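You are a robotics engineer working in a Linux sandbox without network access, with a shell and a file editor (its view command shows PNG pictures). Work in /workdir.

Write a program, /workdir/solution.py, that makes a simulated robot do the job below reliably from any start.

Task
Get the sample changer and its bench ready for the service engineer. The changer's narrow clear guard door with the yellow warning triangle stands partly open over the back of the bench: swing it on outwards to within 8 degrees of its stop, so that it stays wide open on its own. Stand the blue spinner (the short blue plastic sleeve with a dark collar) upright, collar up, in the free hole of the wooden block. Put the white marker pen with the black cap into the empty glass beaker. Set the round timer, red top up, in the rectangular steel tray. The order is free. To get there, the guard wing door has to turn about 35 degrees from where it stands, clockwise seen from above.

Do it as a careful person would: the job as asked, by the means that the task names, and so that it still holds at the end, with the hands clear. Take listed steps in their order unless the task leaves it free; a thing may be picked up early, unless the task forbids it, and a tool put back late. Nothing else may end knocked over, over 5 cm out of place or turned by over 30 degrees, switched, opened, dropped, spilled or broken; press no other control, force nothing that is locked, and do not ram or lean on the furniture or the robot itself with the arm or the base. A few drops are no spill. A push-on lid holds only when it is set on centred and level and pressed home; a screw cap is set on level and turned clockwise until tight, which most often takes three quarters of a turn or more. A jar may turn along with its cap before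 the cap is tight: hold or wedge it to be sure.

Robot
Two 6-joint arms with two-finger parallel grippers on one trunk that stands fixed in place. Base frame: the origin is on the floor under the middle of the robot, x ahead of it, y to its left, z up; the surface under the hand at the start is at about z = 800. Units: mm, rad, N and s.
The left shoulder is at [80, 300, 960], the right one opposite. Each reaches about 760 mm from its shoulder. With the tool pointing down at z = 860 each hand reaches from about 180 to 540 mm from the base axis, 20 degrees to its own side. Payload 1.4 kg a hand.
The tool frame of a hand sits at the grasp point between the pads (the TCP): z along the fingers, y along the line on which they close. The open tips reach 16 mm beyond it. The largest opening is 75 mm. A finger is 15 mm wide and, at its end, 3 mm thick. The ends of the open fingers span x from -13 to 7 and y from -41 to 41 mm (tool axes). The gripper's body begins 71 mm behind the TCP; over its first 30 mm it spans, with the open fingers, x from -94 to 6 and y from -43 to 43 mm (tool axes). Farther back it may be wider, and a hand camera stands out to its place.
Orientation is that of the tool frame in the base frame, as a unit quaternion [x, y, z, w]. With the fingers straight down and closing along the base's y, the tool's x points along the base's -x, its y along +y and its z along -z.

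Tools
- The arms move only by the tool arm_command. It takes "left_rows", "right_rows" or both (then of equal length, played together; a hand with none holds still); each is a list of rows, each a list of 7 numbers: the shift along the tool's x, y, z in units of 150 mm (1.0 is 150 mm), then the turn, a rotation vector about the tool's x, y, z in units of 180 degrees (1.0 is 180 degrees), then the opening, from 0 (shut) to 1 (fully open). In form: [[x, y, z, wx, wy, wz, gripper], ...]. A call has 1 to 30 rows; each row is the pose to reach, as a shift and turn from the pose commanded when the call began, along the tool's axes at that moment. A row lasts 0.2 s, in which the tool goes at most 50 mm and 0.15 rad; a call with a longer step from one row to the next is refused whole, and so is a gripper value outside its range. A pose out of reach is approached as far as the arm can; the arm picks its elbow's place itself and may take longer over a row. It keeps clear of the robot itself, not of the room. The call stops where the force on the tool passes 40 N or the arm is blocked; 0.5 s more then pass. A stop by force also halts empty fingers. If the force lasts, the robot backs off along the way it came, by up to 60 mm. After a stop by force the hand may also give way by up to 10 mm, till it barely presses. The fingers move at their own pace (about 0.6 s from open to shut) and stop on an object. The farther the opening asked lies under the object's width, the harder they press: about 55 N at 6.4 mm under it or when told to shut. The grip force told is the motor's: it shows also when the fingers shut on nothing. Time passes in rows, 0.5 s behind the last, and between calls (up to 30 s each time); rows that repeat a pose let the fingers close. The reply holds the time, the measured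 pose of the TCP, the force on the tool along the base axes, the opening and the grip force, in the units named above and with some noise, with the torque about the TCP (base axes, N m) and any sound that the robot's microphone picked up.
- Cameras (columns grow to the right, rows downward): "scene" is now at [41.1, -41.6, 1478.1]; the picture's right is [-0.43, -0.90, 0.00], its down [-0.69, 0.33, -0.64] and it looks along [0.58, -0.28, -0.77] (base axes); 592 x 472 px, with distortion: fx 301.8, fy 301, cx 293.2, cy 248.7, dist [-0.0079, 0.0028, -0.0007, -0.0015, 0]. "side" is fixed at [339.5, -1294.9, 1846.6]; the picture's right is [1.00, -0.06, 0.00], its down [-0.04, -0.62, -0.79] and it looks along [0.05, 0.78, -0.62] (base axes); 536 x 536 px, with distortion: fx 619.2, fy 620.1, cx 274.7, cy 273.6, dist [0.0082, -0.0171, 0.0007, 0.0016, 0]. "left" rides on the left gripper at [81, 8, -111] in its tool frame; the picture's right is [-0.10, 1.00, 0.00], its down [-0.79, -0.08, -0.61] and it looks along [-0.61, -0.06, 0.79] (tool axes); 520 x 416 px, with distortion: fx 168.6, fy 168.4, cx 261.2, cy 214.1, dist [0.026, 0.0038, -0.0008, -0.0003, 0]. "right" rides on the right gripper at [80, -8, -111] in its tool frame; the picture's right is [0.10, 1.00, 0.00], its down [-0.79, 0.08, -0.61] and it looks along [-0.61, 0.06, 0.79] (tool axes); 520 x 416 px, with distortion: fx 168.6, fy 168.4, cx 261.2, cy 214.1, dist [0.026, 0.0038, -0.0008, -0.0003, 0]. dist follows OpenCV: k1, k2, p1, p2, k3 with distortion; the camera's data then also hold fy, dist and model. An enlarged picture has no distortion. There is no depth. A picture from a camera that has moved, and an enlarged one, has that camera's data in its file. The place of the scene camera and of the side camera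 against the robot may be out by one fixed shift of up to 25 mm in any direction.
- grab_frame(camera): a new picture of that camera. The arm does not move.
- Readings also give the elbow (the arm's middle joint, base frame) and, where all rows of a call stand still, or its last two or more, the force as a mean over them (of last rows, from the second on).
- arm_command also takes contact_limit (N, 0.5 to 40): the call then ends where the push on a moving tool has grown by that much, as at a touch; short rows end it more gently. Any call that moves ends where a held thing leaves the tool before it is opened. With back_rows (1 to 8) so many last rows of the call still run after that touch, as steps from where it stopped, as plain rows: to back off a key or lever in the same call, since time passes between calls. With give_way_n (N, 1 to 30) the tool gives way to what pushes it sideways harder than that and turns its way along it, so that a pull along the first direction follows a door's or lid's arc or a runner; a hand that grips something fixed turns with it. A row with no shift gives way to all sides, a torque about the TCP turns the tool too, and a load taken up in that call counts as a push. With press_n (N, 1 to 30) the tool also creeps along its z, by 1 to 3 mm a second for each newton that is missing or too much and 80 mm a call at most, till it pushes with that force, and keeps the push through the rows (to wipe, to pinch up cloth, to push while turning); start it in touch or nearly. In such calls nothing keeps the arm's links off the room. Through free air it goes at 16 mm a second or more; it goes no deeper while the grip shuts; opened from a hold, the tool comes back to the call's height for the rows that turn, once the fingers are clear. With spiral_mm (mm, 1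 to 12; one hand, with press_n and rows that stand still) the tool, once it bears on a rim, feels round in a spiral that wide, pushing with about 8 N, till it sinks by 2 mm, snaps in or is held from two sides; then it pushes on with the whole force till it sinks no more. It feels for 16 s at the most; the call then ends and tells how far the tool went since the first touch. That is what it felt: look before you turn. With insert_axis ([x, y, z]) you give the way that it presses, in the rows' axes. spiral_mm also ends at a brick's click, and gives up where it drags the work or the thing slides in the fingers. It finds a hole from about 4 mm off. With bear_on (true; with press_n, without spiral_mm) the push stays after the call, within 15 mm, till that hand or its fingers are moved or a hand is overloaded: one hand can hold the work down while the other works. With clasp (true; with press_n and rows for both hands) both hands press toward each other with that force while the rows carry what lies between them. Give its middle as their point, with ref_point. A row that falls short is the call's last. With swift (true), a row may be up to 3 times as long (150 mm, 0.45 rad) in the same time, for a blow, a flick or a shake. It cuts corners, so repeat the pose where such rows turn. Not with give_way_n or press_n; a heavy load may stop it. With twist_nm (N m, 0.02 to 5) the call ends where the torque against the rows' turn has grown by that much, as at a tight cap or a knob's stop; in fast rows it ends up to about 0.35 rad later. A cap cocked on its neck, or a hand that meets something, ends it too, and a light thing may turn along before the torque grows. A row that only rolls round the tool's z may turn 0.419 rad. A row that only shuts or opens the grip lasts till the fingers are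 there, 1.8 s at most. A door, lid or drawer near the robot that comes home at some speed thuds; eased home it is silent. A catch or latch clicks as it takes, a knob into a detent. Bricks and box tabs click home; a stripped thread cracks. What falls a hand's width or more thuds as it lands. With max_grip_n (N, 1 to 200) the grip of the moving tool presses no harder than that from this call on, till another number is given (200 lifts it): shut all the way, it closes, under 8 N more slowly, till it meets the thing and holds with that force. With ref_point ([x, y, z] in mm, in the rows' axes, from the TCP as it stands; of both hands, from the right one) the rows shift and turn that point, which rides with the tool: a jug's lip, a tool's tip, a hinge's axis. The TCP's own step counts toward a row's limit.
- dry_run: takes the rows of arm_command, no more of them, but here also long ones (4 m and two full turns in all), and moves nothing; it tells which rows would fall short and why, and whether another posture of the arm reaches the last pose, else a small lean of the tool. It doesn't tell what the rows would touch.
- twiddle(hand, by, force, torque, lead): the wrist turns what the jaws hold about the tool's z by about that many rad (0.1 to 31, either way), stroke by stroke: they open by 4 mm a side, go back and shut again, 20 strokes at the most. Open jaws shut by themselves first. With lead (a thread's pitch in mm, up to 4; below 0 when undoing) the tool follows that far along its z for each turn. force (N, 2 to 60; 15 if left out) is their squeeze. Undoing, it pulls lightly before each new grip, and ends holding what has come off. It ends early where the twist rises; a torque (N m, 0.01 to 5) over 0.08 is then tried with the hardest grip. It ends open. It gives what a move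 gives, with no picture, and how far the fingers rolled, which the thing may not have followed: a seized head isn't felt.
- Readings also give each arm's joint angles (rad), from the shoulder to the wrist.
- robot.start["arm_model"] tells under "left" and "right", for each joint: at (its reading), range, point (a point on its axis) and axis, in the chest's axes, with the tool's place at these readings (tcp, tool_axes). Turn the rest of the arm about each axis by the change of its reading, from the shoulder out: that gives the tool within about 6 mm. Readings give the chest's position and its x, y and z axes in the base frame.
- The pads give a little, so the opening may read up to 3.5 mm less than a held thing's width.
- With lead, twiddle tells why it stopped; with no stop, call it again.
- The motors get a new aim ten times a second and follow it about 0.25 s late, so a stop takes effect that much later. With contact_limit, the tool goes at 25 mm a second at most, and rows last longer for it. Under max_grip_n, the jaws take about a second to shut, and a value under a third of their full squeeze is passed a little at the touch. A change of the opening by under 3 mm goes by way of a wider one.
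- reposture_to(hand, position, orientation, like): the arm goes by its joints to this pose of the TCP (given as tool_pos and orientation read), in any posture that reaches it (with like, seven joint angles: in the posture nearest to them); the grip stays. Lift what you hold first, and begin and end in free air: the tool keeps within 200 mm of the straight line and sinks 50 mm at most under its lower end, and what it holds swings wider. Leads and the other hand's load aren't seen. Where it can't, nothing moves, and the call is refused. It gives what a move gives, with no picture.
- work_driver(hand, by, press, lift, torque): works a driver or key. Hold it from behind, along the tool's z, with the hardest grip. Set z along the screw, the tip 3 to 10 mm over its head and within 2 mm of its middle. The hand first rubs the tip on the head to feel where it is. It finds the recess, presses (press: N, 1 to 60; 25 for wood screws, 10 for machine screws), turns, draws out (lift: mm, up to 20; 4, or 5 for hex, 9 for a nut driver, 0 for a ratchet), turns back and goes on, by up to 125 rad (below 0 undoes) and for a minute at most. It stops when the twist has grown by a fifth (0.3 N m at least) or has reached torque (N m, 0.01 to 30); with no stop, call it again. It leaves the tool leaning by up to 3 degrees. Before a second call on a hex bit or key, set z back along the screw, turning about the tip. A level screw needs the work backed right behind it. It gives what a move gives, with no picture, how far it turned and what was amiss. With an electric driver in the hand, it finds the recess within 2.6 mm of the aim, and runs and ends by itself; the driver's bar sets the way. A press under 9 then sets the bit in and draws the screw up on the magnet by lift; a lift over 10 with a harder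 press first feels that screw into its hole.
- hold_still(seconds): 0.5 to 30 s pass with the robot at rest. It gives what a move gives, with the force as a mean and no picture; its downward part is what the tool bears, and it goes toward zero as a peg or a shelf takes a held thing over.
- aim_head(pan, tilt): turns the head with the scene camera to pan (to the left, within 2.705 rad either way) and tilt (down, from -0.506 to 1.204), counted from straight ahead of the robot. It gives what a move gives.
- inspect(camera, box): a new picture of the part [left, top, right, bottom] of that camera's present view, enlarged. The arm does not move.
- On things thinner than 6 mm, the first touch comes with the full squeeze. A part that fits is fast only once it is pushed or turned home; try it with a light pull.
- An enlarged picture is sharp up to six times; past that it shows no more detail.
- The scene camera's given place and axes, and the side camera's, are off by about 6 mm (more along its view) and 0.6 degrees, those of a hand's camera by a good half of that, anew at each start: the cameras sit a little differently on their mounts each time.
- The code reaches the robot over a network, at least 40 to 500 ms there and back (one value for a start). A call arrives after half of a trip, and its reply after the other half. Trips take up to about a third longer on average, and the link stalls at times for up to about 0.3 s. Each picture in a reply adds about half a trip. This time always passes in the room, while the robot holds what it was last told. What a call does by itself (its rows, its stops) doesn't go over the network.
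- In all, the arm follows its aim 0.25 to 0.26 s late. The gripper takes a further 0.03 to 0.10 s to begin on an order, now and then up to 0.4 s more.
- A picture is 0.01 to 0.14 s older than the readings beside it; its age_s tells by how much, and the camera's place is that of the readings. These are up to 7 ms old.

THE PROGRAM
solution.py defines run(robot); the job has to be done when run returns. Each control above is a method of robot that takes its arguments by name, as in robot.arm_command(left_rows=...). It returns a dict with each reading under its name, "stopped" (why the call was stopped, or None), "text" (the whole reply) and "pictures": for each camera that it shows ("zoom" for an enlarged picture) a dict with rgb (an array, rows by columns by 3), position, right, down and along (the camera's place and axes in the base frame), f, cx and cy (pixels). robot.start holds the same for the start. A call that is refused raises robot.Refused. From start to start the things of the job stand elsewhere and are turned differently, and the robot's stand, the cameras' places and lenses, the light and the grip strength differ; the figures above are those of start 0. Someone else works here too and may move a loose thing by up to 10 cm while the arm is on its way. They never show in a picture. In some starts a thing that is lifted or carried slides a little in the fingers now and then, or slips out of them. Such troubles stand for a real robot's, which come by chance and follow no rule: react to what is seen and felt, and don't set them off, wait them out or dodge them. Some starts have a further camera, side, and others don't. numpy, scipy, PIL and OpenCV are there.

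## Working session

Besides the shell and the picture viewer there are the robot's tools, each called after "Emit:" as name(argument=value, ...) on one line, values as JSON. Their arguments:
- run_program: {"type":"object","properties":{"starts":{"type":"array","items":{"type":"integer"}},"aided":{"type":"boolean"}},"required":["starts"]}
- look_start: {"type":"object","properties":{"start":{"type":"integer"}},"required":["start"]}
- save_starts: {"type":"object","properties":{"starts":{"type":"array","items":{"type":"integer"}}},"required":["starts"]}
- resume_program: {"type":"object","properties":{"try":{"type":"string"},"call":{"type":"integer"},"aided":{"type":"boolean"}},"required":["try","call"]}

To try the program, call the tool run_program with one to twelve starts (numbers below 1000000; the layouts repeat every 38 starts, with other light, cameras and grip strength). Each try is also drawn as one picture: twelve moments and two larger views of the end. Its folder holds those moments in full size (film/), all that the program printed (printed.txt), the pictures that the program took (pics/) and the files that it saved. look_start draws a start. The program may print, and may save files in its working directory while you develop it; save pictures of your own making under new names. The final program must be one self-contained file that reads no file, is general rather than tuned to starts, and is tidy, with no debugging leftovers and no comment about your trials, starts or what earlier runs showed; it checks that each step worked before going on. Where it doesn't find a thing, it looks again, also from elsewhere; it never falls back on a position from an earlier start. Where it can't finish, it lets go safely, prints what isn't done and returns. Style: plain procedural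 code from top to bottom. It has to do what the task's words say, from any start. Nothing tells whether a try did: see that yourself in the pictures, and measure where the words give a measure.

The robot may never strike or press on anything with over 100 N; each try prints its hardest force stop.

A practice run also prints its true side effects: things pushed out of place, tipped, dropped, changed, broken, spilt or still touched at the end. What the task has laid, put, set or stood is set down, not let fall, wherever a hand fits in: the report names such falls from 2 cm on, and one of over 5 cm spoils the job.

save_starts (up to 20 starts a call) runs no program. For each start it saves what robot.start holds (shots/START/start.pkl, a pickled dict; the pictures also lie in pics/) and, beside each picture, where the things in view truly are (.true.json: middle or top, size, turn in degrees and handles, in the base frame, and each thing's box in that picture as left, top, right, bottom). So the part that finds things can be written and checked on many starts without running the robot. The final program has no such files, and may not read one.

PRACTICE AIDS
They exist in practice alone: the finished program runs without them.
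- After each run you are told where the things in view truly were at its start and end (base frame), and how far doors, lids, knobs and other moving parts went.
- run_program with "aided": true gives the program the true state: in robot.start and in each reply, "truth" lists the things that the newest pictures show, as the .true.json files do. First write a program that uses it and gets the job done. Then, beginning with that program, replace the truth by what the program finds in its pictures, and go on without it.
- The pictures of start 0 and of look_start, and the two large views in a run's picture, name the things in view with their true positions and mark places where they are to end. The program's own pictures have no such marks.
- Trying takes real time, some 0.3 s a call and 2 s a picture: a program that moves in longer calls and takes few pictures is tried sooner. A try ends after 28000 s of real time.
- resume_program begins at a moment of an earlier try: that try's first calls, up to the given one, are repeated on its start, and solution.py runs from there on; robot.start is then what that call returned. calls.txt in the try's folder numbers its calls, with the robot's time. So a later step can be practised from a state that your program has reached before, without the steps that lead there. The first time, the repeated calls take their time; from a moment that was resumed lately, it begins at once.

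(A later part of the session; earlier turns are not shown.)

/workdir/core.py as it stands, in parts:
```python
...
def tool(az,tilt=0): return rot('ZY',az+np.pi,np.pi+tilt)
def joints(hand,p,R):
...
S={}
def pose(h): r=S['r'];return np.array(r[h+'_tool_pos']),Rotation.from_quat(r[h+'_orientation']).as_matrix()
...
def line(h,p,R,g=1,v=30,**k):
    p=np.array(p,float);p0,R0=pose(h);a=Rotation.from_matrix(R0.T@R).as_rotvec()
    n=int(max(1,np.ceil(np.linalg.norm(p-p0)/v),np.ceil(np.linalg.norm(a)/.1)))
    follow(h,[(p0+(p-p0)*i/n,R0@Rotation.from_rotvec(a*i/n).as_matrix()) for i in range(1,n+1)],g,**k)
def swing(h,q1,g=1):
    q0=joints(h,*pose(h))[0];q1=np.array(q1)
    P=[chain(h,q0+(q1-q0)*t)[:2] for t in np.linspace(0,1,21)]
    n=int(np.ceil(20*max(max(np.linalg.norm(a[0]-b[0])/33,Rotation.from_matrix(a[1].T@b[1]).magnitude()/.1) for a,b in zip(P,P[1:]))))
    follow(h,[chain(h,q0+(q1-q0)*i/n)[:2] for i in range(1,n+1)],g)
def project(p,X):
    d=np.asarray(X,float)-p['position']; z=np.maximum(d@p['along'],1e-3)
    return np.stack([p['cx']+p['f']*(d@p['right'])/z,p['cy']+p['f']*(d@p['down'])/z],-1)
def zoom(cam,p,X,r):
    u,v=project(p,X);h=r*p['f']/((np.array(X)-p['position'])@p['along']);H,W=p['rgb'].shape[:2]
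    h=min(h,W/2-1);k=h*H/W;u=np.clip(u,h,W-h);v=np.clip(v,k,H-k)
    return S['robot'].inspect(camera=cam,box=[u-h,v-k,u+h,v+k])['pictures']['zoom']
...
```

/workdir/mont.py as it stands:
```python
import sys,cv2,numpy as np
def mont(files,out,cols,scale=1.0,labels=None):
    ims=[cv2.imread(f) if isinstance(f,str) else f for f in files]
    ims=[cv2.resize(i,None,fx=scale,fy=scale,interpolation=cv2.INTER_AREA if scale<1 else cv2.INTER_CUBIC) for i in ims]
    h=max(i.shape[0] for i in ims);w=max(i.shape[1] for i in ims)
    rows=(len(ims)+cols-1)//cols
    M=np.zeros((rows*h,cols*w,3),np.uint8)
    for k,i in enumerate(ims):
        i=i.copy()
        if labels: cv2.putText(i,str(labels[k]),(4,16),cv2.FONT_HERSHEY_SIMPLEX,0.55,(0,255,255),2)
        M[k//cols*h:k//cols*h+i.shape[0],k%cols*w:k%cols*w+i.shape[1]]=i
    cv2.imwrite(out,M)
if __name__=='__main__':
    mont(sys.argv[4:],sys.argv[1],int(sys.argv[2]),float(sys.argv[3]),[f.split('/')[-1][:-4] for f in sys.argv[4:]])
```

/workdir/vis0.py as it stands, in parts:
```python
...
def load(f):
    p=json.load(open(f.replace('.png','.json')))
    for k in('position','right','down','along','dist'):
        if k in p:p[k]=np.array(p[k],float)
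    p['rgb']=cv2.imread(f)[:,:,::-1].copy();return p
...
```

Emit:
run_program(starts=[2], aided=true)

```text
start 2: the program ran to its end; ended at 38 s after 27 calls; force stops 0; side effects: none; picture: runs/005_start2/film.png
truly, at the start (base frame, mm): guard wing door middle [761.0, -8.0, 1194.0], turned to 65.0 degrees (shut 0.0, open 100.0); spare spinner middle [313.0, 51.0, 811.0], turned -90.0 degrees; free spinner block hole top [520.0, -40.0, 806.0], turned -90.0 degrees; marker pen middle [270.0, 170.0, 809.0], turned -90.0 degrees; lab beaker middle [410.0, 252.0, 847.0], turned -128.0 degrees; kitchen timer middle [265.0, -117.0, 817.0], turned -120.0 degrees; parts tray middle [388.0, -343.0, 812.0], turned -55.0 degrees; empty blue-capped tube middle [505.0, 266.0, 895.0], turned -90.0 degrees; filled yellow-capped tube middle [505.0, 330.0, 895.0], turned -90.0 degrees; tube rack middle [505.0, 330.0, 835.0], turned -90.0 degrees; filled green-capped tube middle [505.0, 362.0, 895.0], turned -90.0 degrees; vial cap middle [535.0, -286.0, 861.0], turned -90.0 degrees; vial cap middle [535.0, -332.0, 861.0], turned -90.0 degrees; filled blue-capped tube middle [505.0, 394.0, 895.0], turned -90.0 degrees; sample vial middle [535.0, -286.0, 834.0], turned -90.0 degrees; tube cap middle [505.0, 266.0, 982.0], turned -90.0 degrees
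truly, at the end (base frame, mm): guard wing door middle [761.0, -8.0, 1194.0], turned to 65.0 degrees (shut 0.0, open 100.0); spare spinner middle [313.0, 51.0, 811.0], turned -90.0 degrees; free spinner block hole top [520.0, -40.0, 806.0], turned -90.0 degrees; marker pen middle [270.0, 170.0, 809.0], turned -90.0 degrees; lab beaker middle [410.0, 252.0, 847.0], turned -128.0 degrees; kitchen timer middle [265.0, -117.0, 817.0], turned -120.0 degrees; parts tray middle [388.0, -343.0, 812.0], turned -55.0 degrees; tube cap middle [505.0, 266.0, 982.0], turned -90.0 degrees; tube cap middle [505.0, 298.0, 982.0], turned -90.0 degrees; bare spinner middle [520.0, 95.0, 843.0], turned -71.0 degrees; bare spinner middle [520.0, 50.0, 843.0], turned -49.0 degrees; tube cap middle [505.0, 330.0, 982.0], turned -90.0 degrees; bare spinner middle [520.0, 140.0, 843.0], turned -90.0 degrees; bare spinner middle [520.0, 5.0, 843.0], turned -30.0 degrees; empty blue-capped tube middle [505.0, 266.0, 895.0], turned -90.0 degrees; spinner block middle [520.0, 50.0, 828.0], turned -90.0 degrees
truly, parts that move: guard wing door turns from 0 (shut) to 100 (open) degrees: 65 at the start, 65 to 65 on the way, 65 at the end; dial turns from 0 (shut) to 355 (open) degrees: 0 at the start, 0 to 0 on the way, 0 at the end
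[  26.5  556.1 1084. ]
[  27.7 -558.8 1082.3]
side 0.4632969082120333 [ 0.50438421  0.37242626  1.51218759 -0.31439213 -1.06670309  0.76215376]
front 0.5030694627408716 [ 0.54415677  0.25905881  1.66574978 -0.35454863 -1.02693054 -0.80868672]
front 0.5030694627408716 [ 0.54415677  0.25905881  1.66574978 -0.35454863 -1.02693054 -0.80868672]
```

```bash
cd /workdir; cat > t3.py <<'E'
from core import *
from mont import mont
import glob
o=[]
for k,(p,(t,R)) in enumerate(pickle.load(open('runs/005_start2/g.pkl','rb'))):
    im=p['rgb'][:,:,::-1].copy();im=(255*(im/255.)**.6).astype(np.uint8)
    ax=0 if k==0 else 1
    for a in range(-100,121,20):
        for z in range(-240,41,20):
            X=np.array([0,0,z*1.]);X[ax]=a
            cv2.circle(im,tuple(project(p,t+R@X).astype(int).tolist()),3 if a==0 and z==0 else 1,(0,0,255) if a%100==0 or z%100==0 else (0,255,255),-1)
    o.append(im)
f=sorted(glob.glob('runs/005_start2/pics/*scene.png'))
mont(o+[f[3],f[1],sorted(glob.glob('runs/005_start2/pics/*zoom.png'))[0]],'v/m.png',3,1)
E
python3 t3.py
```

```text
(no output)
```

View /workdir/v/m.png

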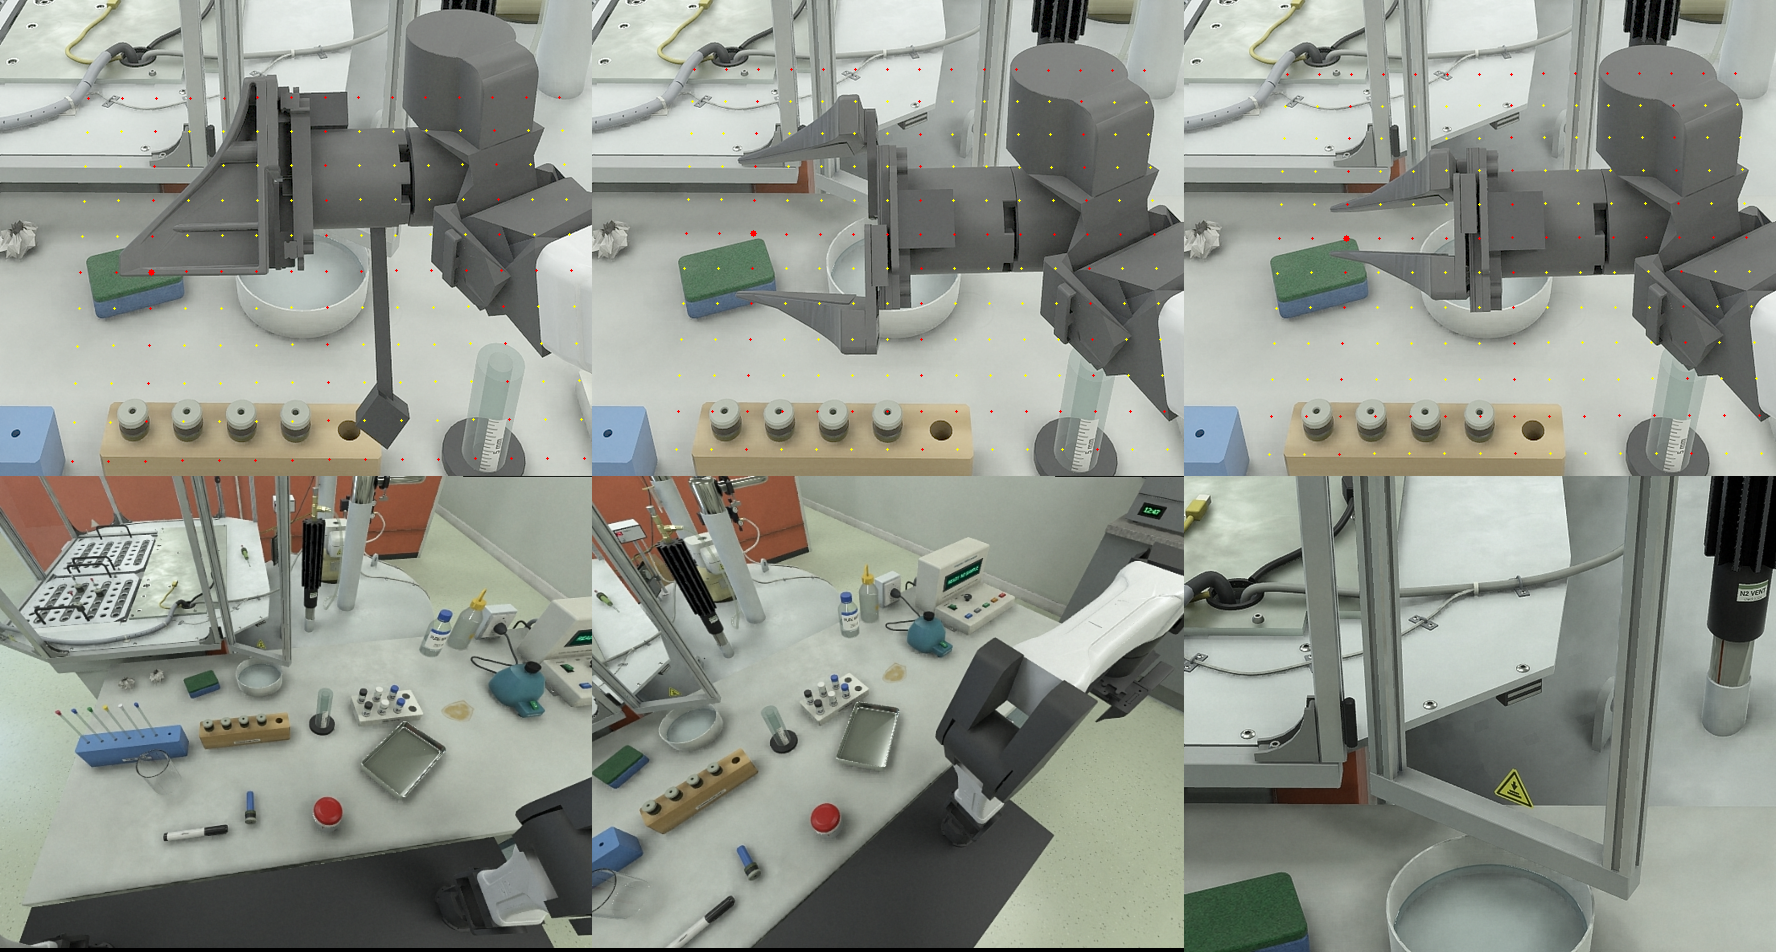

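```bash
cd /workdir; python3 -c "
import pickle
L=pickle.load(open('runs/004_start2/log.pkl','rb'));s={}
for a,b in L:
    for t in b['truth']: s[t['name']]=t
for k in s:
    if k in('spinner block','dial','spare spinner') : print(s[k])
print(list(s))"
cat > e3.py <<'E'
def run(robot):
    S['r']=robot.start;S['robot']=robot;D={};T={}
    def g(cam):
        r=robot.grab_frame(camera=cam)
        for t in r['truth']: T[t['name']]=t
        return r['pictures'][cam]
    for t in robot.start['truth']: T[t['name']]=t
    for h in SIDE:
        p,R=pose(h);line(h,p+[0,0,110],R)
        swing(h,[SIDE[h]*.3,-.3,1.7,1.2,0,0]);swing(h,[SIDE[h]*1.7,-.3,1.7,1.2,0,0])
    robot.aim_head(pan=-.15,tilt=.92);p=D['scene']=g('scene')
    C=lambda n:np.array(T[n].get('centre',T[n].get('top')),float)
    for n,r in(('lab beaker',130),('parts tray',190),('marker pen',130),('spare spinner',100),('kitchen timer',110)): D[n]=zoom('scene',p,C(n),r)
    D['block']=zoom('scene',p,C('free spinner block hole')+[0,90,30],170)
    robot.aim_head(pan=-.1,tilt=.6);p=D['scene2']=g('scene')
    D['door']=zoom('scene',p,C('guard wing door')-[20,0,210],240)
    b=C('lab beaker');az=np.arctan2(b[1]-300,b[0]-60)
    swing('left',[.3,-.3,1.7,1.2,0,0])
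    t=b+[0,0,185];R=tool(az+np.pi,-.85);swing('left',joints('left',t,R)[0]);line('left',t,R)
    p=D['hbeaker']=g('left');D['hbeakerz']=zoom('left',p,b+[0,0,48],110)
    swing('left',[.3,-.3,1.7,1.2,0,0]);swing('left',[1.7,-.3,1.7,1.2,0,0])
    swing('right',[-.3,-.3,1.7,1.2,0,0])
    b=C('parts tray');az=np.arctan2(b[1]+300,b[0]-60)
    t=b+[0,0,80];R=tool(az+np.pi,0);swing('right',joints('right',t+[0,0,90],R)[0]);line('right',t,R);line('right',t,R)
    D['htray']=g('right')
    line('right',t+[0,0,90],R)
    b=C('free spinner block hole');az=np.arctan2(b[1]+300,b[0]-60)+.1
    t=b+[0,0,135];R=tool(az+np.pi,-1.05);swing('right',joints('right',t+[0,0,60],R)[0]);line('right',t,R);line('right',t,R)
    p=D['hblock']=g('right');D['hblockz']=zoom('right',p,b+[0,40,40],130);D['hholez']=zoom('right',p,b+[0,0,65],55)
    pickle.dump((D,T),open('d.pkl','wb'))
E
cat core.py e3.py > solution.py
```

```text
{'name': 'spare spinner', 'centre': [313.0, 51.0, 811.0], 'size': [25.0, 25.0, 74.0], 'yaw': -90.0, 'tilt': 85, 'foot_top_z': [793.0, 829.0]}
{'name': 'dial', 'centre': [265.0, -117.0, 848.0], 'moves': 'turns', 'axis': [0.0, 0.0, -1.0], 'pivot': [265.0, -117.0, 839.0], 'now': 0.0, 'shut_open': [0.0, 355.0]}
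{'name': 'spinner block', 'centre': [520.0, 50.0, 828.0], 'size': [231.0, 51.0, 56.0], 'yaw': -90.0, 'tilt': 0, 'foot_top_z': [800.0, 856.0]}
['guard wing door', 'spare spinner', 'free spinner block hole', 'marker pen', 'lab beaker', 'kitchen timer', 'parts tray', 'tube cap', 'filled blue-capped tube', 'filled green-capped tube', 'filled red-capped tube', 'filled yellow-capped tube', 'dial', 'bare spinner', 'depth gauge', 'spinner block', 'vial cap']
```

Emit:
run_program(starts=[0,7,13,28,32,36], aided=true)

```text
start 0: the program ran to its end; ended at 46 s after 36 calls; force stops 0; side effects: none; picture: runs/006_start0/film.png
truly, at the start (base frame, mm): guard wing door middle [761.0, -158.0, 1194.0], turned to 65.0 degrees (shut 0.0, open 100.0); spare spinner middle [313.0, -99.0, 811.0], turned -90.0 degrees; free spinner block hole top [520.0, -190.0, 806.0], turned -90.0 degrees; marker pen middle [270.0, 20.0, 809.0], turned -90.0 degrees; lab beaker middle [349.0, 115.0, 847.0], turned -71.0 degrees; kitchen timer middle [208.0, -227.0, 817.0], turned -7.0 degrees; parts tray middle [309.0, -534.0, 812.0], turned -70.0 degrees; filled red-capped tube middle [505.0, 276.0, 895.0], turned -90.0 degrees; filled blue-capped tube middle [505.0, 244.0, 895.0], turned -90.0 degrees; depth gauge middle [530.0, -310.0, 865.0], turned -90.0 degrees; filled green-capped tube middle [505.0, 212.0, 895.0], turned -90.0 degrees; tube cap middle [505.0, 276.0, 982.0], turned -90.0 degrees; tube cap middle [505.0, 244.0, 982.0], turned -90.0 degrees; filled yellow-capped tube middle [505.0, 180.0, 895.0], turned -90.0 degrees; tube rack middle [505.0, 180.0, 835.0], turned -90.0 degrees; tube cap middle [505.0, 212.0, 982.0], turned -90.0 degrees
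truly, at the end (base frame, mm): guard wing door middle [761.0, -158.0, 1194.0], turned to 65.0 degrees (shut 0.0, open 100.0); spare spinner middle [313.0, -99.0, 811.0], turned -90.0 degrees; free spinner block hole top [520.0, -190.0, 806.0], turned -90.0 degrees; marker pen middle [270.0, 20.0, 809.0], turned -90.0 degrees; lab beaker middle [349.0, 115.0, 847.0], turned -71.0 degrees; kitchen timer middle [208.0, -227.0, 817.0], turned -7.0 degrees; parts tray middle [309.0, -534.0, 812.0], turned -70.0 degrees; bare spinner middle [520.0, -145.0, 843.0], turned -30.0 degrees; bare spinner middle [520.0, -100.0, 843.0], turned -49.0 degrees; spinner block middle [520.0, -100.0, 828.0], turned -90.0 degrees; depth gauge middle [530.0, -310.0, 865.0], turned -90.0 degrees; bare spinner middle [520.0, -55.0, 843.0], turned -71.0 degrees; bare spinner middle [520.0, -10.0, 843.0], turned -90.0 degrees; water dish middle [730.0, -150.0, 823.0], turned -90.0 degrees; vial cap middle [535.0, -436.0, 861.0], turned -90.0 degrees; vial cap middle [585.0, -436.0, 861.0], turned -90.0 degrees
truly, parts that move: guard wing door turns from 0 (shut) to 100 (open) degrees: 65 at the start, 65 to 65 on the way, 65 at the end; dial turns from 0 (shut) to 355 (open) degrees: 0 at the start, 0 to 0 on the way, 0 at the end

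start 7: the program ran to its end; ended at 49 s after 36 calls; force stops 0; side effects: none; picture: runs/006_start7/film.png
truly, at the start (base frame, mm): guard wing door middle [761.0, 92.0, 1194.0], turned to 65.0 degrees (shut 0.0, open 100.0); spare spinner middle [313.0, 151.0, 811.0], turned -90.0 degrees; free spinner block hole top [520.0, 60.0, 806.0], turned -90.0 degrees; marker pen middle [270.0, 270.0, 809.0], turned -90.0 degrees; lab beaker middle [414.0, 306.0, 847.0], turned 75.0 degrees; kitchen timer middle [336.0, 22.0, 817.0], turned 27.0 degrees; parts tray middle [373.0, -228.0, 812.0], turned 132.0 degrees; vial cap middle [535.0, -278.0, 861.0], turned -90.0 degrees; sample vial middle [535.0, -278.0, 834.0], turned -90.0 degrees; vial cap middle [535.0, -232.0, 861.0], turned -90.0 degrees; sample vial middle [535.0, -232.0, 834.0], turned -90.0 degrees; vial cap middle [535.0, -186.0, 861.0], turned -90.0 degrees; vial rack middle [560.0, -255.0, 812.0], turned -90.0 degrees; sample vial middle [535.0, -186.0, 834.0], turned -90.0 degrees; vial cap middle [585.0, -278.0, 861.0], turned -90.0 degrees; sample vial middle [585.0, -278.0, 834.0], turned -90.0 degrees
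truly, at the end (base frame, mm): guard wing door middle [761.0, 92.0, 1194.0], turned to 65.0 degrees (shut 0.0, open 100.0); spare spinner middle [313.0, 151.0, 811.0], turned -90.0 degrees; free spinner block hole top [520.0, 60.0, 806.0], turned -90.0 degrees; marker pen middle [270.0, 270.0, 809.0], turned -90.0 degrees; lab beaker middle [414.0, 306.0, 847.0], turned 75.0 degrees; kitchen timer middle [336.0, 22.0, 817.0], turned 27.0 degrees; parts tray middle [373.0, -228.0, 812.0], turned 132.0 degrees; bare spinner middle [520.0, 105.0, 843.0], turned -30.0 degrees; bare spinner middle [520.0, 150.0, 843.0], turned -49.0 degrees; spinner block middle [520.0, 150.0, 828.0], turned -90.0 degrees; depth gauge middle [530.0, -60.0, 865.0], turned -90.0 degrees; bare spinner middle [520.0, 195.0, 843.0], turned -71.0 degrees; bare spinner middle [520.0, 240.0, 843.0], turned -90.0 degrees; dial middle [336.0, 22.0, 848.0], turned to 0.0 degrees (shut 0.0, open 355.0); water dish middle [730.0, 100.0, 823.0], turned -90.0 degrees; empty blue-capped tube middle [505.0, 366.0, 895.0], turned -90.0 degrees
truly, parts that move: guard wing door turns from 0 (shut) to 100 (open) degrees: 65 at the start, 65 to 65 on the way, 65 at the end; dial turns from 0 (shut) to 355 (open) degrees: 0 at the start, 0 to 0 on the way, 0 at the end

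start 13: the program ran to its end; ended at 54 s after 36 calls; force stops 0; side effects: none; picture: runs/006_start13/film.png
truly, at the start (base frame, mm): guard wing door middle [811.0, -108.0, 1194.0], turned to 65.0 degrees (shut 0.0, open 100.0); spare spinner middle [363.0, -49.0, 811.0], turned -90.0 degrees; free spinner block hole top [570.0, -140.0, 806.0], turned -90.0 degrees; marker pen middle [320.0, 70.0, 809.0], turned -90.0 degrees; lab beaker middle [482.0, 11.0, 847.0], turned 96.0 degrees; kitchen timer middle [398.0, -161.0, 817.0], turned -76.0 degrees; parts tray middle [350.0, -448.0, 812.0], turned -110.0 degrees; dial middle [398.0, -161.0, 848.0], turned to 0.0 degrees (shut 0.0, open 355.0); filled blue-capped tube middle [555.0, 294.0, 895.0], turned -90.0 degrees; filled red-capped tube middle [555.0, 326.0, 895.0], turned -90.0 degrees; filled green-capped tube middle [555.0, 262.0, 895.0], turned -90.0 degrees; filled yellow-capped tube middle [555.0, 230.0, 895.0], turned -90.0 degrees; tube rack middle [555.0, 230.0, 835.0], turned -90.0 degrees; tube cap middle [555.0, 294.0, 982.0], turned -90.0 degrees; empty white-capped tube middle [555.0, 198.0, 895.0], turned -90.0 degrees; tube cap middle [555.0, 262.0, 982.0], turned -90.0 degrees
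truly, at the end (base frame, mm): guard wing door middle [811.0, -108.0, 1194.0], turned to 65.0 degrees (shut 0.0, open 100.0); spare spinner middle [363.0, -49.0, 811.0], turned -90.0 degrees; free spinner block hole top [570.0, -140.0, 806.0], turned -90.0 degrees; marker pen middle [320.0, 70.0, 809.0], turned -90.0 degrees; lab beaker middle [482.0, 11.0, 847.0], turned 96.0 degrees; kitchen timer middle [398.0, -161.0, 817.0], turned -76.0 degrees; parts tray middle [350.0, -448.0, 812.0], turned -110.0 degrees; bare spinner middle [570.0, -95.0, 843.0], turned -30.0 degrees; bare spinner middle [570.0, -50.0, 843.0], turned -49.0 degrees; spinner block middle [570.0, -50.0, 828.0], turned -90.0 degrees; depth gauge middle [580.0, -260.0, 865.0], turned -90.0 degrees; bare spinner middle [570.0, -5.0, 843.0], turned -71.0 degrees; dial middle [398.0, -161.0, 848.0], turned to 0.0 degrees (shut 0.0, open 355.0); bare spinner middle [570.0, 40.0, 843.0], turned -90.0 degrees; water dish middle [780.0, -100.0, 823.0], turned -90.0 degrees; vial cap middle [585.0, -386.0, 861.0], turned -90.0 degrees
truly, parts that move: guard wing door turns from 0 (shut) to 100 (open) degrees: 65 at the start, 65 to 65 on the way, 65 at the end; dial turns from 0 (shut) to 355 (open) degrees: 0 at the start, 0 to 0 on the way, 0 at the end

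start 28: the program ran to its end; ended at 21 s after 36 calls; force stops 0; side effects: none; picture: runs/006_start28/film.png
truly, at the start (base frame, mm): guard wing door middle [761.0, -8.0, 1194.0], turned to 65.0 degrees (shut 0.0, open 100.0); spare spinner middle [313.0, 51.0, 811.0], turned -90.0 degrees; free spinner block hole top [520.0, -40.0, 806.0], turned -90.0 degrees; marker pen middle [270.0, 170.0, 809.0], turned -90.0 degrees; lab beaker middle [394.0, 305.0, 847.0], turned 23.0 degrees; kitchen timer middle [374.0, -153.0, 817.0], turned -92.0 degrees; parts tray middle [280.0, -340.0, 812.0], turned 35.0 degrees; dial middle [374.0, -153.0, 848.0], turned to 0.0 degrees (shut 0.0, open 355.0); filled yellow-capped tube middle [505.0, 330.0, 895.0], turned -90.0 degrees; empty white-capped tube middle [505.0, 298.0, 895.0], turned -90.0 degrees; filled green-capped tube middle [505.0, 362.0, 895.0], turned -90.0 degrees; empty blue-capped tube middle [505.0, 266.0, 895.0], turned -90.0 degrees; tube rack middle [505.0, 330.0, 835.0], turned -90.0 degrees; filled blue-capped tube middle [505.0, 394.0, 895.0], turned -90.0 degrees; filled red-capped tube middle [505.0, 426.0, 895.0], turned -90.0 degrees; top bench drawer middle [391.0, 240.0, 648.0], slid to 0.0 (shut 0.0, open 380.0)
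truly, at the end (base frame, mm): guard wing door middle [761.0, -8.0, 1194.0], turned to 65.0 degrees (shut 0.0, open 100.0); spare spinner middle [313.0, 51.0, 811.0], turned -90.0 degrees; free spinner block hole top [520.0, -40.0, 806.0], turned -90.0 degrees; marker pen middle [270.0, 170.0, 809.0], turned -90.0 degrees; lab beaker middle [394.0, 305.0, 847.0], turned 23.0 degrees; kitchen timer middle [374.0, -153.0, 817.0], turned -92.0 degrees; parts tray middle [280.0, -340.0, 812.0], turned 35.0 degrees; dial middle [374.0, -153.0, 848.0], turned to 0.0 degrees (shut 0.0, open 355.0); filled yellow-capped tube middle [505.0, 330.0, 895.0], turned -90.0 degrees; empty white-capped tube middle [505.0, 298.0, 895.0], turned -90.0 degrees; filled green-capped tube middle [505.0, 362.0, 895.0], turned -90.0 degrees; empty blue-capped tube middle [505.0, 266.0, 895.0], turned -90.0 degrees; tube rack middle [505.0, 330.0, 835.0], turned -90.0 degrees; filled blue-capped tube middle [505.0, 394.0, 895.0], turned -90.0 degrees; filled red-capped tube middle [505.0, 426.0, 895.0], turned -90.0 degrees; vial cap middle [535.0, -332.0, 861.0], turned -90.0 degrees
truly, parts that move: guard wing door turns from 0 (shut) to 100 (open) degrees: 65 at the start, 65 to 65 on the way, 65 at the end; dial turns from 0 (shut) to 355 (open) degrees: 0 at the start, 0 to 0 on the way, 0 at the end; top bench drawer slides from 0 (shut) to 380 (open) mm: 0 at the start, 0 to 0 on the way, 0 at the end

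start 32: the program ran to its end; ended at 57 s after 36 calls; force stops 0; side effects: none; picture: runs/006_start32/film.png
truly, at the start (base frame, mm): guard wing door middle [811.0, -158.0, 1194.0], turned to 65.0 degrees (shut 0.0, open 100.0); spare spinner middle [363.0, -99.0, 811.0], turned -90.0 degrees; free spinner block hole top [570.0, -190.0, 806.0], turned -90.0 degrees; marker pen middle [320.0, 20.0, 809.0], turned -90.0 degrees; lab beaker middle [465.0, -74.0, 847.0], turned 50.0 degrees; kitchen timer middle [386.0, -261.0, 817.0], turned 162.0 degrees; parts tray middle [366.0, -498.0, 812.0], turned -92.0 degrees; dial middle [386.0, -261.0, 848.0], turned to 0.0 degrees (shut 0.0, open 355.0); filled red-capped tube middle [555.0, 276.0, 895.0], turned -90.0 degrees; filled blue-capped tube middle [555.0, 244.0, 895.0], turned -90.0 degrees; filled green-capped tube middle [555.0, 212.0, 895.0], turned -90.0 degrees; depth gauge middle [580.0, -310.0, 865.0], turned -90.0 degrees; tube cap middle [555.0, 244.0, 982.0], turned -90.0 degrees; filled yellow-capped tube middle [555.0, 180.0, 895.0], turned -90.0 degrees; tube rack middle [555.0, 180.0, 835.0], turned -90.0 degrees; tube cap middle [555.0, 212.0, 982.0], turned -90.0 degrees
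truly, at the end (base frame, mm): guard wing door middle [811.0, -158.0, 1194.0], turned to 65.0 degrees (shut 0.0, open 100.0); spare spinner middle [363.0, -99.0, 811.0], turned -90.0 degrees; free spinner block hole top [570.0, -190.0, 806.0], turned -90.0 degrees; marker pen middle [320.0, 20.0, 809.0], turned -90.0 degrees; lab beaker middle [465.0, -74.0, 847.0], turned 50.0 degrees; kitchen timer middle [386.0, -261.0, 817.0], turned 162.0 degrees; parts tray middle [366.0, -498.0, 812.0], turned -92.0 degrees; bare spinner middle [570.0, -145.0, 843.0], turned -30.0 degrees; bare spinner middle [570.0, -100.0, 843.0], turned -49.0 degrees; spinner block middle [570.0, -100.0, 828.0], turned -90.0 degrees; depth gauge middle [580.0, -310.0, 865.0], turned -90.0 degrees; bare spinner middle [570.0, -55.0, 843.0], turned -71.0 degrees; bare spinner middle [570.0, -10.0, 843.0], turned -90.0 degrees; dial middle [386.0, -261.0, 848.0], turned to 0.0 degrees (shut 0.0, open 355.0); water dish middle [780.0, -150.0, 823.0], turned -90.0 degrees; vial cap middle [585.0, -436.0, 861.0], turned -90.0 degrees
truly, parts that move: guard wing door turns from 0 (shut) to 100 (open) degrees: 65 at the start, 65 to 65 on the way, 65 at the end; dial turns from 0 (shut) to 355 (open) degrees: 0 at the start, 0 to 0 on the way, 0 at the end

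start 36: the program ran to its end; ended at 44 s after 36 calls; force stops 0; side effects: none; picture: runs/006_start36/film.png
truly, at the start (base frame, mm): guard wing door middle [761.0, -108.0, 1194.0], turned to 65.0 degrees (shut 0.0, open 100.0); spare spinner middle [313.0, -49.0, 811.0], turned -90.0 degrees; free spinner block hole top [520.0, -140.0, 806.0], turned -90.0 degrees; marker pen middle [270.0, 70.0, 809.0], turned -90.0 degrees; lab beaker middle [341.0, 149.0, 847.0], turned -113.0 degrees; kitchen timer middle [401.0, -199.0, 817.0], turned -35.0 degrees; parts tray middle [344.0, -438.0, 812.0], turned 40.0 degrees; dial middle [401.0, -199.0, 848.0], turned to 0.0 degrees (shut 0.0, open 355.0); filled green-capped tube middle [505.0, 262.0, 895.0], turned -90.0 degrees; filled yellow-capped tube middle [505.0, 230.0, 895.0], turned -90.0 degrees; tube rack middle [505.0, 230.0, 835.0], turned -90.0 degrees; depth gauge middle [530.0, -260.0, 865.0], turned -90.0 degrees; empty white-capped tube middle [505.0, 198.0, 895.0], turned -90.0 degrees; tube cap middle [505.0, 230.0, 982.0], turned -90.0 degrees; vial cap middle [535.0, -386.0, 861.0], turned -90.0 degrees; empty blue-capped tube middle [505.0, 166.0, 895.0], turned -90.0 degrees
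truly, at the end (base frame, mm): guard wing door middle [761.0, -108.0, 1194.0], turned to 65.0 degrees (shut 0.0, open 100.0); spare spinner middle [313.0, -49.0, 811.0], turned -90.0 degrees; free spinner block hole top [520.0, -140.0, 806.0], turned -90.0 degrees; marker pen middle [270.0, 70.0, 809.0], turned -90.0 degrees; lab beaker middle [341.0, 149.0, 847.0], turned -113.0 degrees; kitchen timer middle [401.0, -199.0, 817.0], turned -35.0 degrees; parts tray middle [344.0, -438.0, 812.0], turned 40.0 degrees; bare spinner middle [520.0, -95.0, 843.0], turned -30.0 degrees; bare spinner middle [520.0, -50.0, 843.0], turned -49.0 degrees; spinner block middle [520.0, -50.0, 828.0], turned -90.0 degrees; depth gauge middle [530.0, -260.0, 865.0], turned -90.0 degrees; dial middle [401.0, -199.0, 848.0], turned to 0.0 degrees (shut 0.0, open 355.0); bare spinner middle [520.0, -5.0, 843.0], turned -71.0 degrees; bare spinner middle [520.0, 40.0, 843.0], turned -90.0 degrees; water dish middle [730.0, -100.0, 823.0], turned -90.0 degrees; vial cap middle [535.0, -386.0, 861.0], turned -90.0 degrees
truly, parts that move: guard wing door turns from 0 (shut) to 100 (open) degrees: 65 at the start, 65 to 65 on the way, 65 at the end; dial turns from 0 (shut) to 355 (open) degrees: 0 at the start, 0 to 0 on the way, 0 at the end
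```

```bash
cd /workdir; cat runs/006_start28/printed.txt | cut -c1-200 | head -8; cat runs/006_start{0,7,13,32,36}/printed.txt | head; head -12 runs/006_start28/calls.txt; python3 -c "
import pickle
from mont import mont
o=[]
for i in (7,13,32):
    D,T=pickle.load(open(f'runs/006_start{i}/d.pkl','rb'))
    o+=[D[k]['rgb'][:,:,::-1] for k in('lab beaker','hbeakerz','htray','hblockz','hholez')]
mont(o,'v/m.png',5,.66)"
```

```text
1 0.8 s arm_command
2 1.6 s arm_command
3 2.5 s arm_command
4 3.3 s arm_command
5 4.2 s arm_command
6 5.0 s arm_command
7 6.2 s aim_head
8 6.3 s grab_frame
9 6.5 s inspect
10 6.6 s inspect
11 6.8 s inspect
12 7.0 s inspect
```

View /workdir/v/m.png

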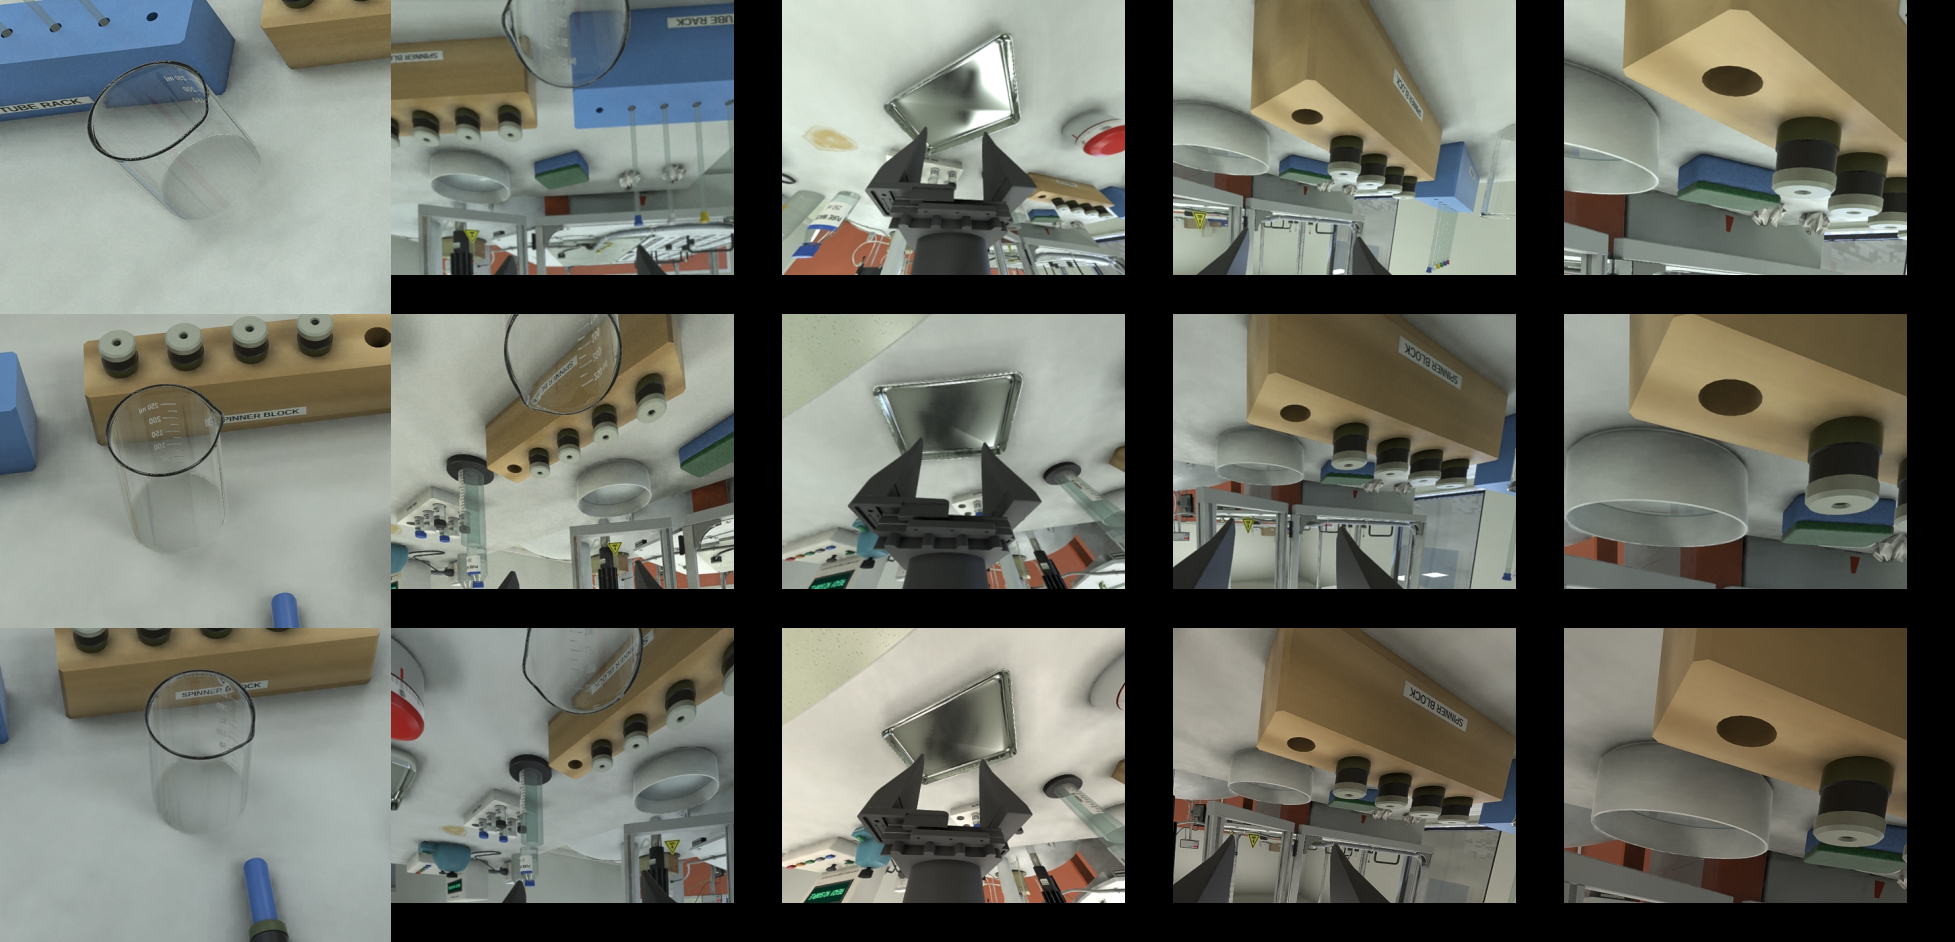

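```bash
cd /workdir; cat > e4.py <<'E'
def run(robot):
    S['r']=robot.start;S['robot']=robot
    for h in SIDE:
        p,R=pose(h)
        for d in([0,0,30],[30,0,0],[20,0,20],[0,0,5],[0,30*SIDE[h],0]):
            print(h,d,robot.dry_run(**{h+'_rows':[[*(R.T@d/150),0,0,0,1]]})['text'])
    p,R=pose('right');line('right',p+[0,0,110],R);t=S['r']['text'].split('\n');print([l for l in t if not l.startswith(('left_','chest'))],S['r'].keys())
    line('right',p+[70,0,80],R);t=S['r']['text'].split('\n');print([l for l in t if not l.startswith(('left_','chest'))])
    print(robot.dry_run(right_rows=[[0,0,0,0,0,0,1]]))
E
cat core.py e4.py > solution.py
```

```text
(no output)
```

Emit:
run_program(starts=[28])

```text
start 28: the program ran to its end; ended at 3 s after 13 calls; force stops 0; side effects: none; picture: runs/007_start28/film.png
truly, at the start (base frame, mm): guard wing door middle [761.0, -8.0, 1194.0], turned to 65.0 degrees (shut 0.0, open 100.0); spare spinner middle [313.0, 51.0, 811.0], turned -90.0 degrees; free spinner block hole top [520.0, -40.0, 806.0], turned -90.0 degrees; marker pen middle [270.0, 170.0, 809.0], turned -90.0 degrees; lab beaker middle [394.0, 305.0, 847.0], turned 23.0 degrees; kitchen timer middle [374.0, -153.0, 817.0], turned -92.0 degrees; parts tray middle [280.0, -340.0, 812.0], turned 35.0 degrees; dial middle [374.0, -153.0, 848.0], turned to 0.0 degrees (shut 0.0, open 355.0); filled yellow-capped tube middle [505.0, 330.0, 895.0], turned -90.0 degrees; empty white-capped tube middle [505.0, 298.0, 895.0], turned -90.0 degrees; filled green-capped tube middle [505.0, 362.0, 895.0], turned -90.0 degrees; empty blue-capped tube middle [505.0, 266.0, 895.0], turned -90.0 degrees; tube rack middle [505.0, 330.0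, 835.0], turned -90.0 degrees; filled blue-capped tube middle [505.0, 394.0, 895.0], turned -90.0 degrees; filled red-capped tube middle [505.0, 426.0, 895.0], turned -90.0 degrees; top bench drawer middle [391.0, 240.0, 648.0], slid to 0.0 (shut 0.0, open 380.0)
truly, at the end (base frame, mm): guard wing door middle [761.0, -8.0, 1194.0], turned to 65.0 degrees (shut 0.0, open 100.0); spare spinner middle [313.0, 51.0, 811.0], turned -90.0 degrees; free spinner block hole top [520.0, -40.0, 806.0], turned -90.0 degrees; marker pen middle [270.0, 170.0, 809.0], turned -90.0 degrees; lab beaker middle [394.0, 305.0, 847.0], turned 23.0 degrees; kitchen timer middle [374.0, -153.0, 817.0], turned -92.0 degrees; parts tray middle [280.0, -340.0, 812.0], turned 35.0 degrees; dial middle [374.0, -153.0, 848.0], turned to 0.0 degrees (shut 0.0, open 355.0); filled yellow-capped tube middle [505.0, 330.0, 895.0], turned -90.0 degrees; empty white-capped tube middle [505.0, 298.0, 895.0], turned -90.0 degrees; filled green-capped tube middle [505.0, 362.0, 895.0], turned -90.0 degrees; empty blue-capped tube middle [505.0, 266.0, 895.0], turned -90.0 degrees; tube rack middle [505.0, 330.0, 835.0], turned -90.0 degrees; filled blue-capped tube middle [505.0, 394.0, 895.0], turned -90.0 degrees; filled red-capped tube middle [505.0, 426.0, 895.0], turned -90.0 degrees; top bench drawer middle [391.0, 240.0, 648.0], slid to 0.0 (shut 0.0, open 380.0)
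truly, parts that move: guard wing door turns from 0 (shut) to 100 (open) degrees: 65 at the start, 65 to 65 on the way, 65 at the end; dial turns from 0 (shut) to 355 (open) degrees: 0 at the start, 0 to 0 on the way, 0 at the end; top bench drawer slides from 0 (shut) to 380 (open) mm: 0 at the start, 0 to 0 on the way, 0 at the end
0.192, 0.07, -0.157] rad about the base axes)
left [0, 30, 0] every row is in reach
right [0, 0, 30] right hand would fall short: row 1 (row 1: the arm would meet the robot's body; short by 28.0 mm and 0.0 rad; no clear posture reaches the last pose from here; it does with the tool turned by [0.105, 0.227, 0.07] rad about the base axes)
right [30, 0, 0] every row is in reach
right [20, 0, 20] right hand would fall short: row 1 (row 1: the arm would meet the robot's body; short by 24.0 mm and 0.0 rad; no clear posture reaches the last pose from here; it does with the tool turned by [-0.052, 0.244, -0.052] rad about the base axes)
right [0, 0, 5] every row is in reach
right [0, -30, 0] every row is in reach
['time: 2.0', 'right_tool_pos: [237.0, -313.2, 869.5]', 'right_orientation: [-0.133, 0.936, -0.046, 0.323]', 'right_ft_force: [1.3, -0.4, -1.5]', 'right_moment: [-0.01, -0.02, 0.04]', 'right_opening: 74.9', 'right_gripper_force: 0.1', 'right_joint angles: [-0.009, -0.904, 0.0, 2.869, 0.511, 1.566, -0.29]', 'right_elbow: [-126.9, -298.1, 1122.9]', "right hand out of reach, approached as far as the arm can: row 1 (row 1: the arm would meet the robot's body; short by 25.0 mm and 0.0 rad)", "right joints allow a turn about the tool's z of: [0.0, -1.047]", 'head pan, tilt: [-0.145, 0.838]'] dict_keys(['stopped', 'text', 'time', 'left_tool_pos', 'left_orientation', 'left_ft_force', 'left_moment', 'left_opening', 'left_gripper_force', 'left_joint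 angles', 'left_elbow', 'right_tool_pos', 'right_orientation', 'right_ft_force', 'right_moment', 'right_opening', 'right_gripper_force', 'right_joint angles', 'right_elbow', 'right hand out of reach, approached as far as the arm can', "right joints allow a turn about the tool's z of", 'chest position', 'chest axes', 'head pan, tilt', 'pictures'])
['time: 2.8', 'right_tool_pos: [236.9, -313.4, 869.5]', 'right_orientation: [-0.133, 0.936, -0.046, 0.323]', 'right_ft_force: [0.8, 0.2, -2.8]', 'right_moment: [0.01, -0.04, -0.03]', 'right_opening: 74.9', 'right_gripper_force: 0.1', 'right_joint angles: [-0.01, -0.902, 0.0, 2.869, 0.511, 1.564, -0.29]', 'right_elbow: [-126.9, -298.1, 1122.9]', "right hand out of reach, approached as far as the arm can: row 1 (row 1: the arm would meet the robot's body; short by 26.0 mm and 0.0 rad)", "right joints allow a turn about the tool's z of: [0.0, -1.222]", 'head pan, tilt: [-0.145, 0.838]']
{'stopped': None, 'text': 'every row is in reach', 'every row is in reach': '', 'pictures': {}}
```

```bash
cd /workdir; cat runs/007_start28/printed.txt | head -10
```

```text
left [0, 0, 30] left hand would fall short: row 1 (row 1: the arm would meet the robot's body; short by 30.0 mm and 0.0 rad; no clear posture reaches the last pose from here; it does with the tool turned by [-0.192, 0.07, -0.157] rad about the base axes)
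left [30, 0, 0] every row is in reach
left [20, 0, 20] left hand would fall short: row 1 (row 1: the arm would meet the robot's body; short by 27.0 mm and 0.0 rad; another posture of the arm reaches the last pose)
left [0, 0, 5] left hand would fall short: row 1 (row 1: the arm would meet the robot's body; short by 5.0 mm and 0.0 rad; no clear posture reaches the last pose from here; it does with the tool turned by [-0.192, 0.07, -0.157] rad about the base axes)
left [0, 30, 0] every row is in reach
right [0, 0, 30] right hand would fall short: row 1 (row 1: the arm would meet the robot's body; short by 28.0 mm and 0.0 rad; no clear posture reaches the last pose from here; it does with the tool turned by [0.105, 0.227, 0.07] rad about the base axes)
right [30, 0, 0] every row is in reach
right [20, 0, 20] right hand would fall short: row 1 (row 1: the arm would meet the robot's body; short by 24.0 mm and 0.0 rad; no clear posture reaches the last pose from here; it does with the tool turned by [-0.052, 0.244, -0.052] rad about the base axes)
right [0, 0, 5] every row is in reach
right [0, -30, 0] every row is in reach
```

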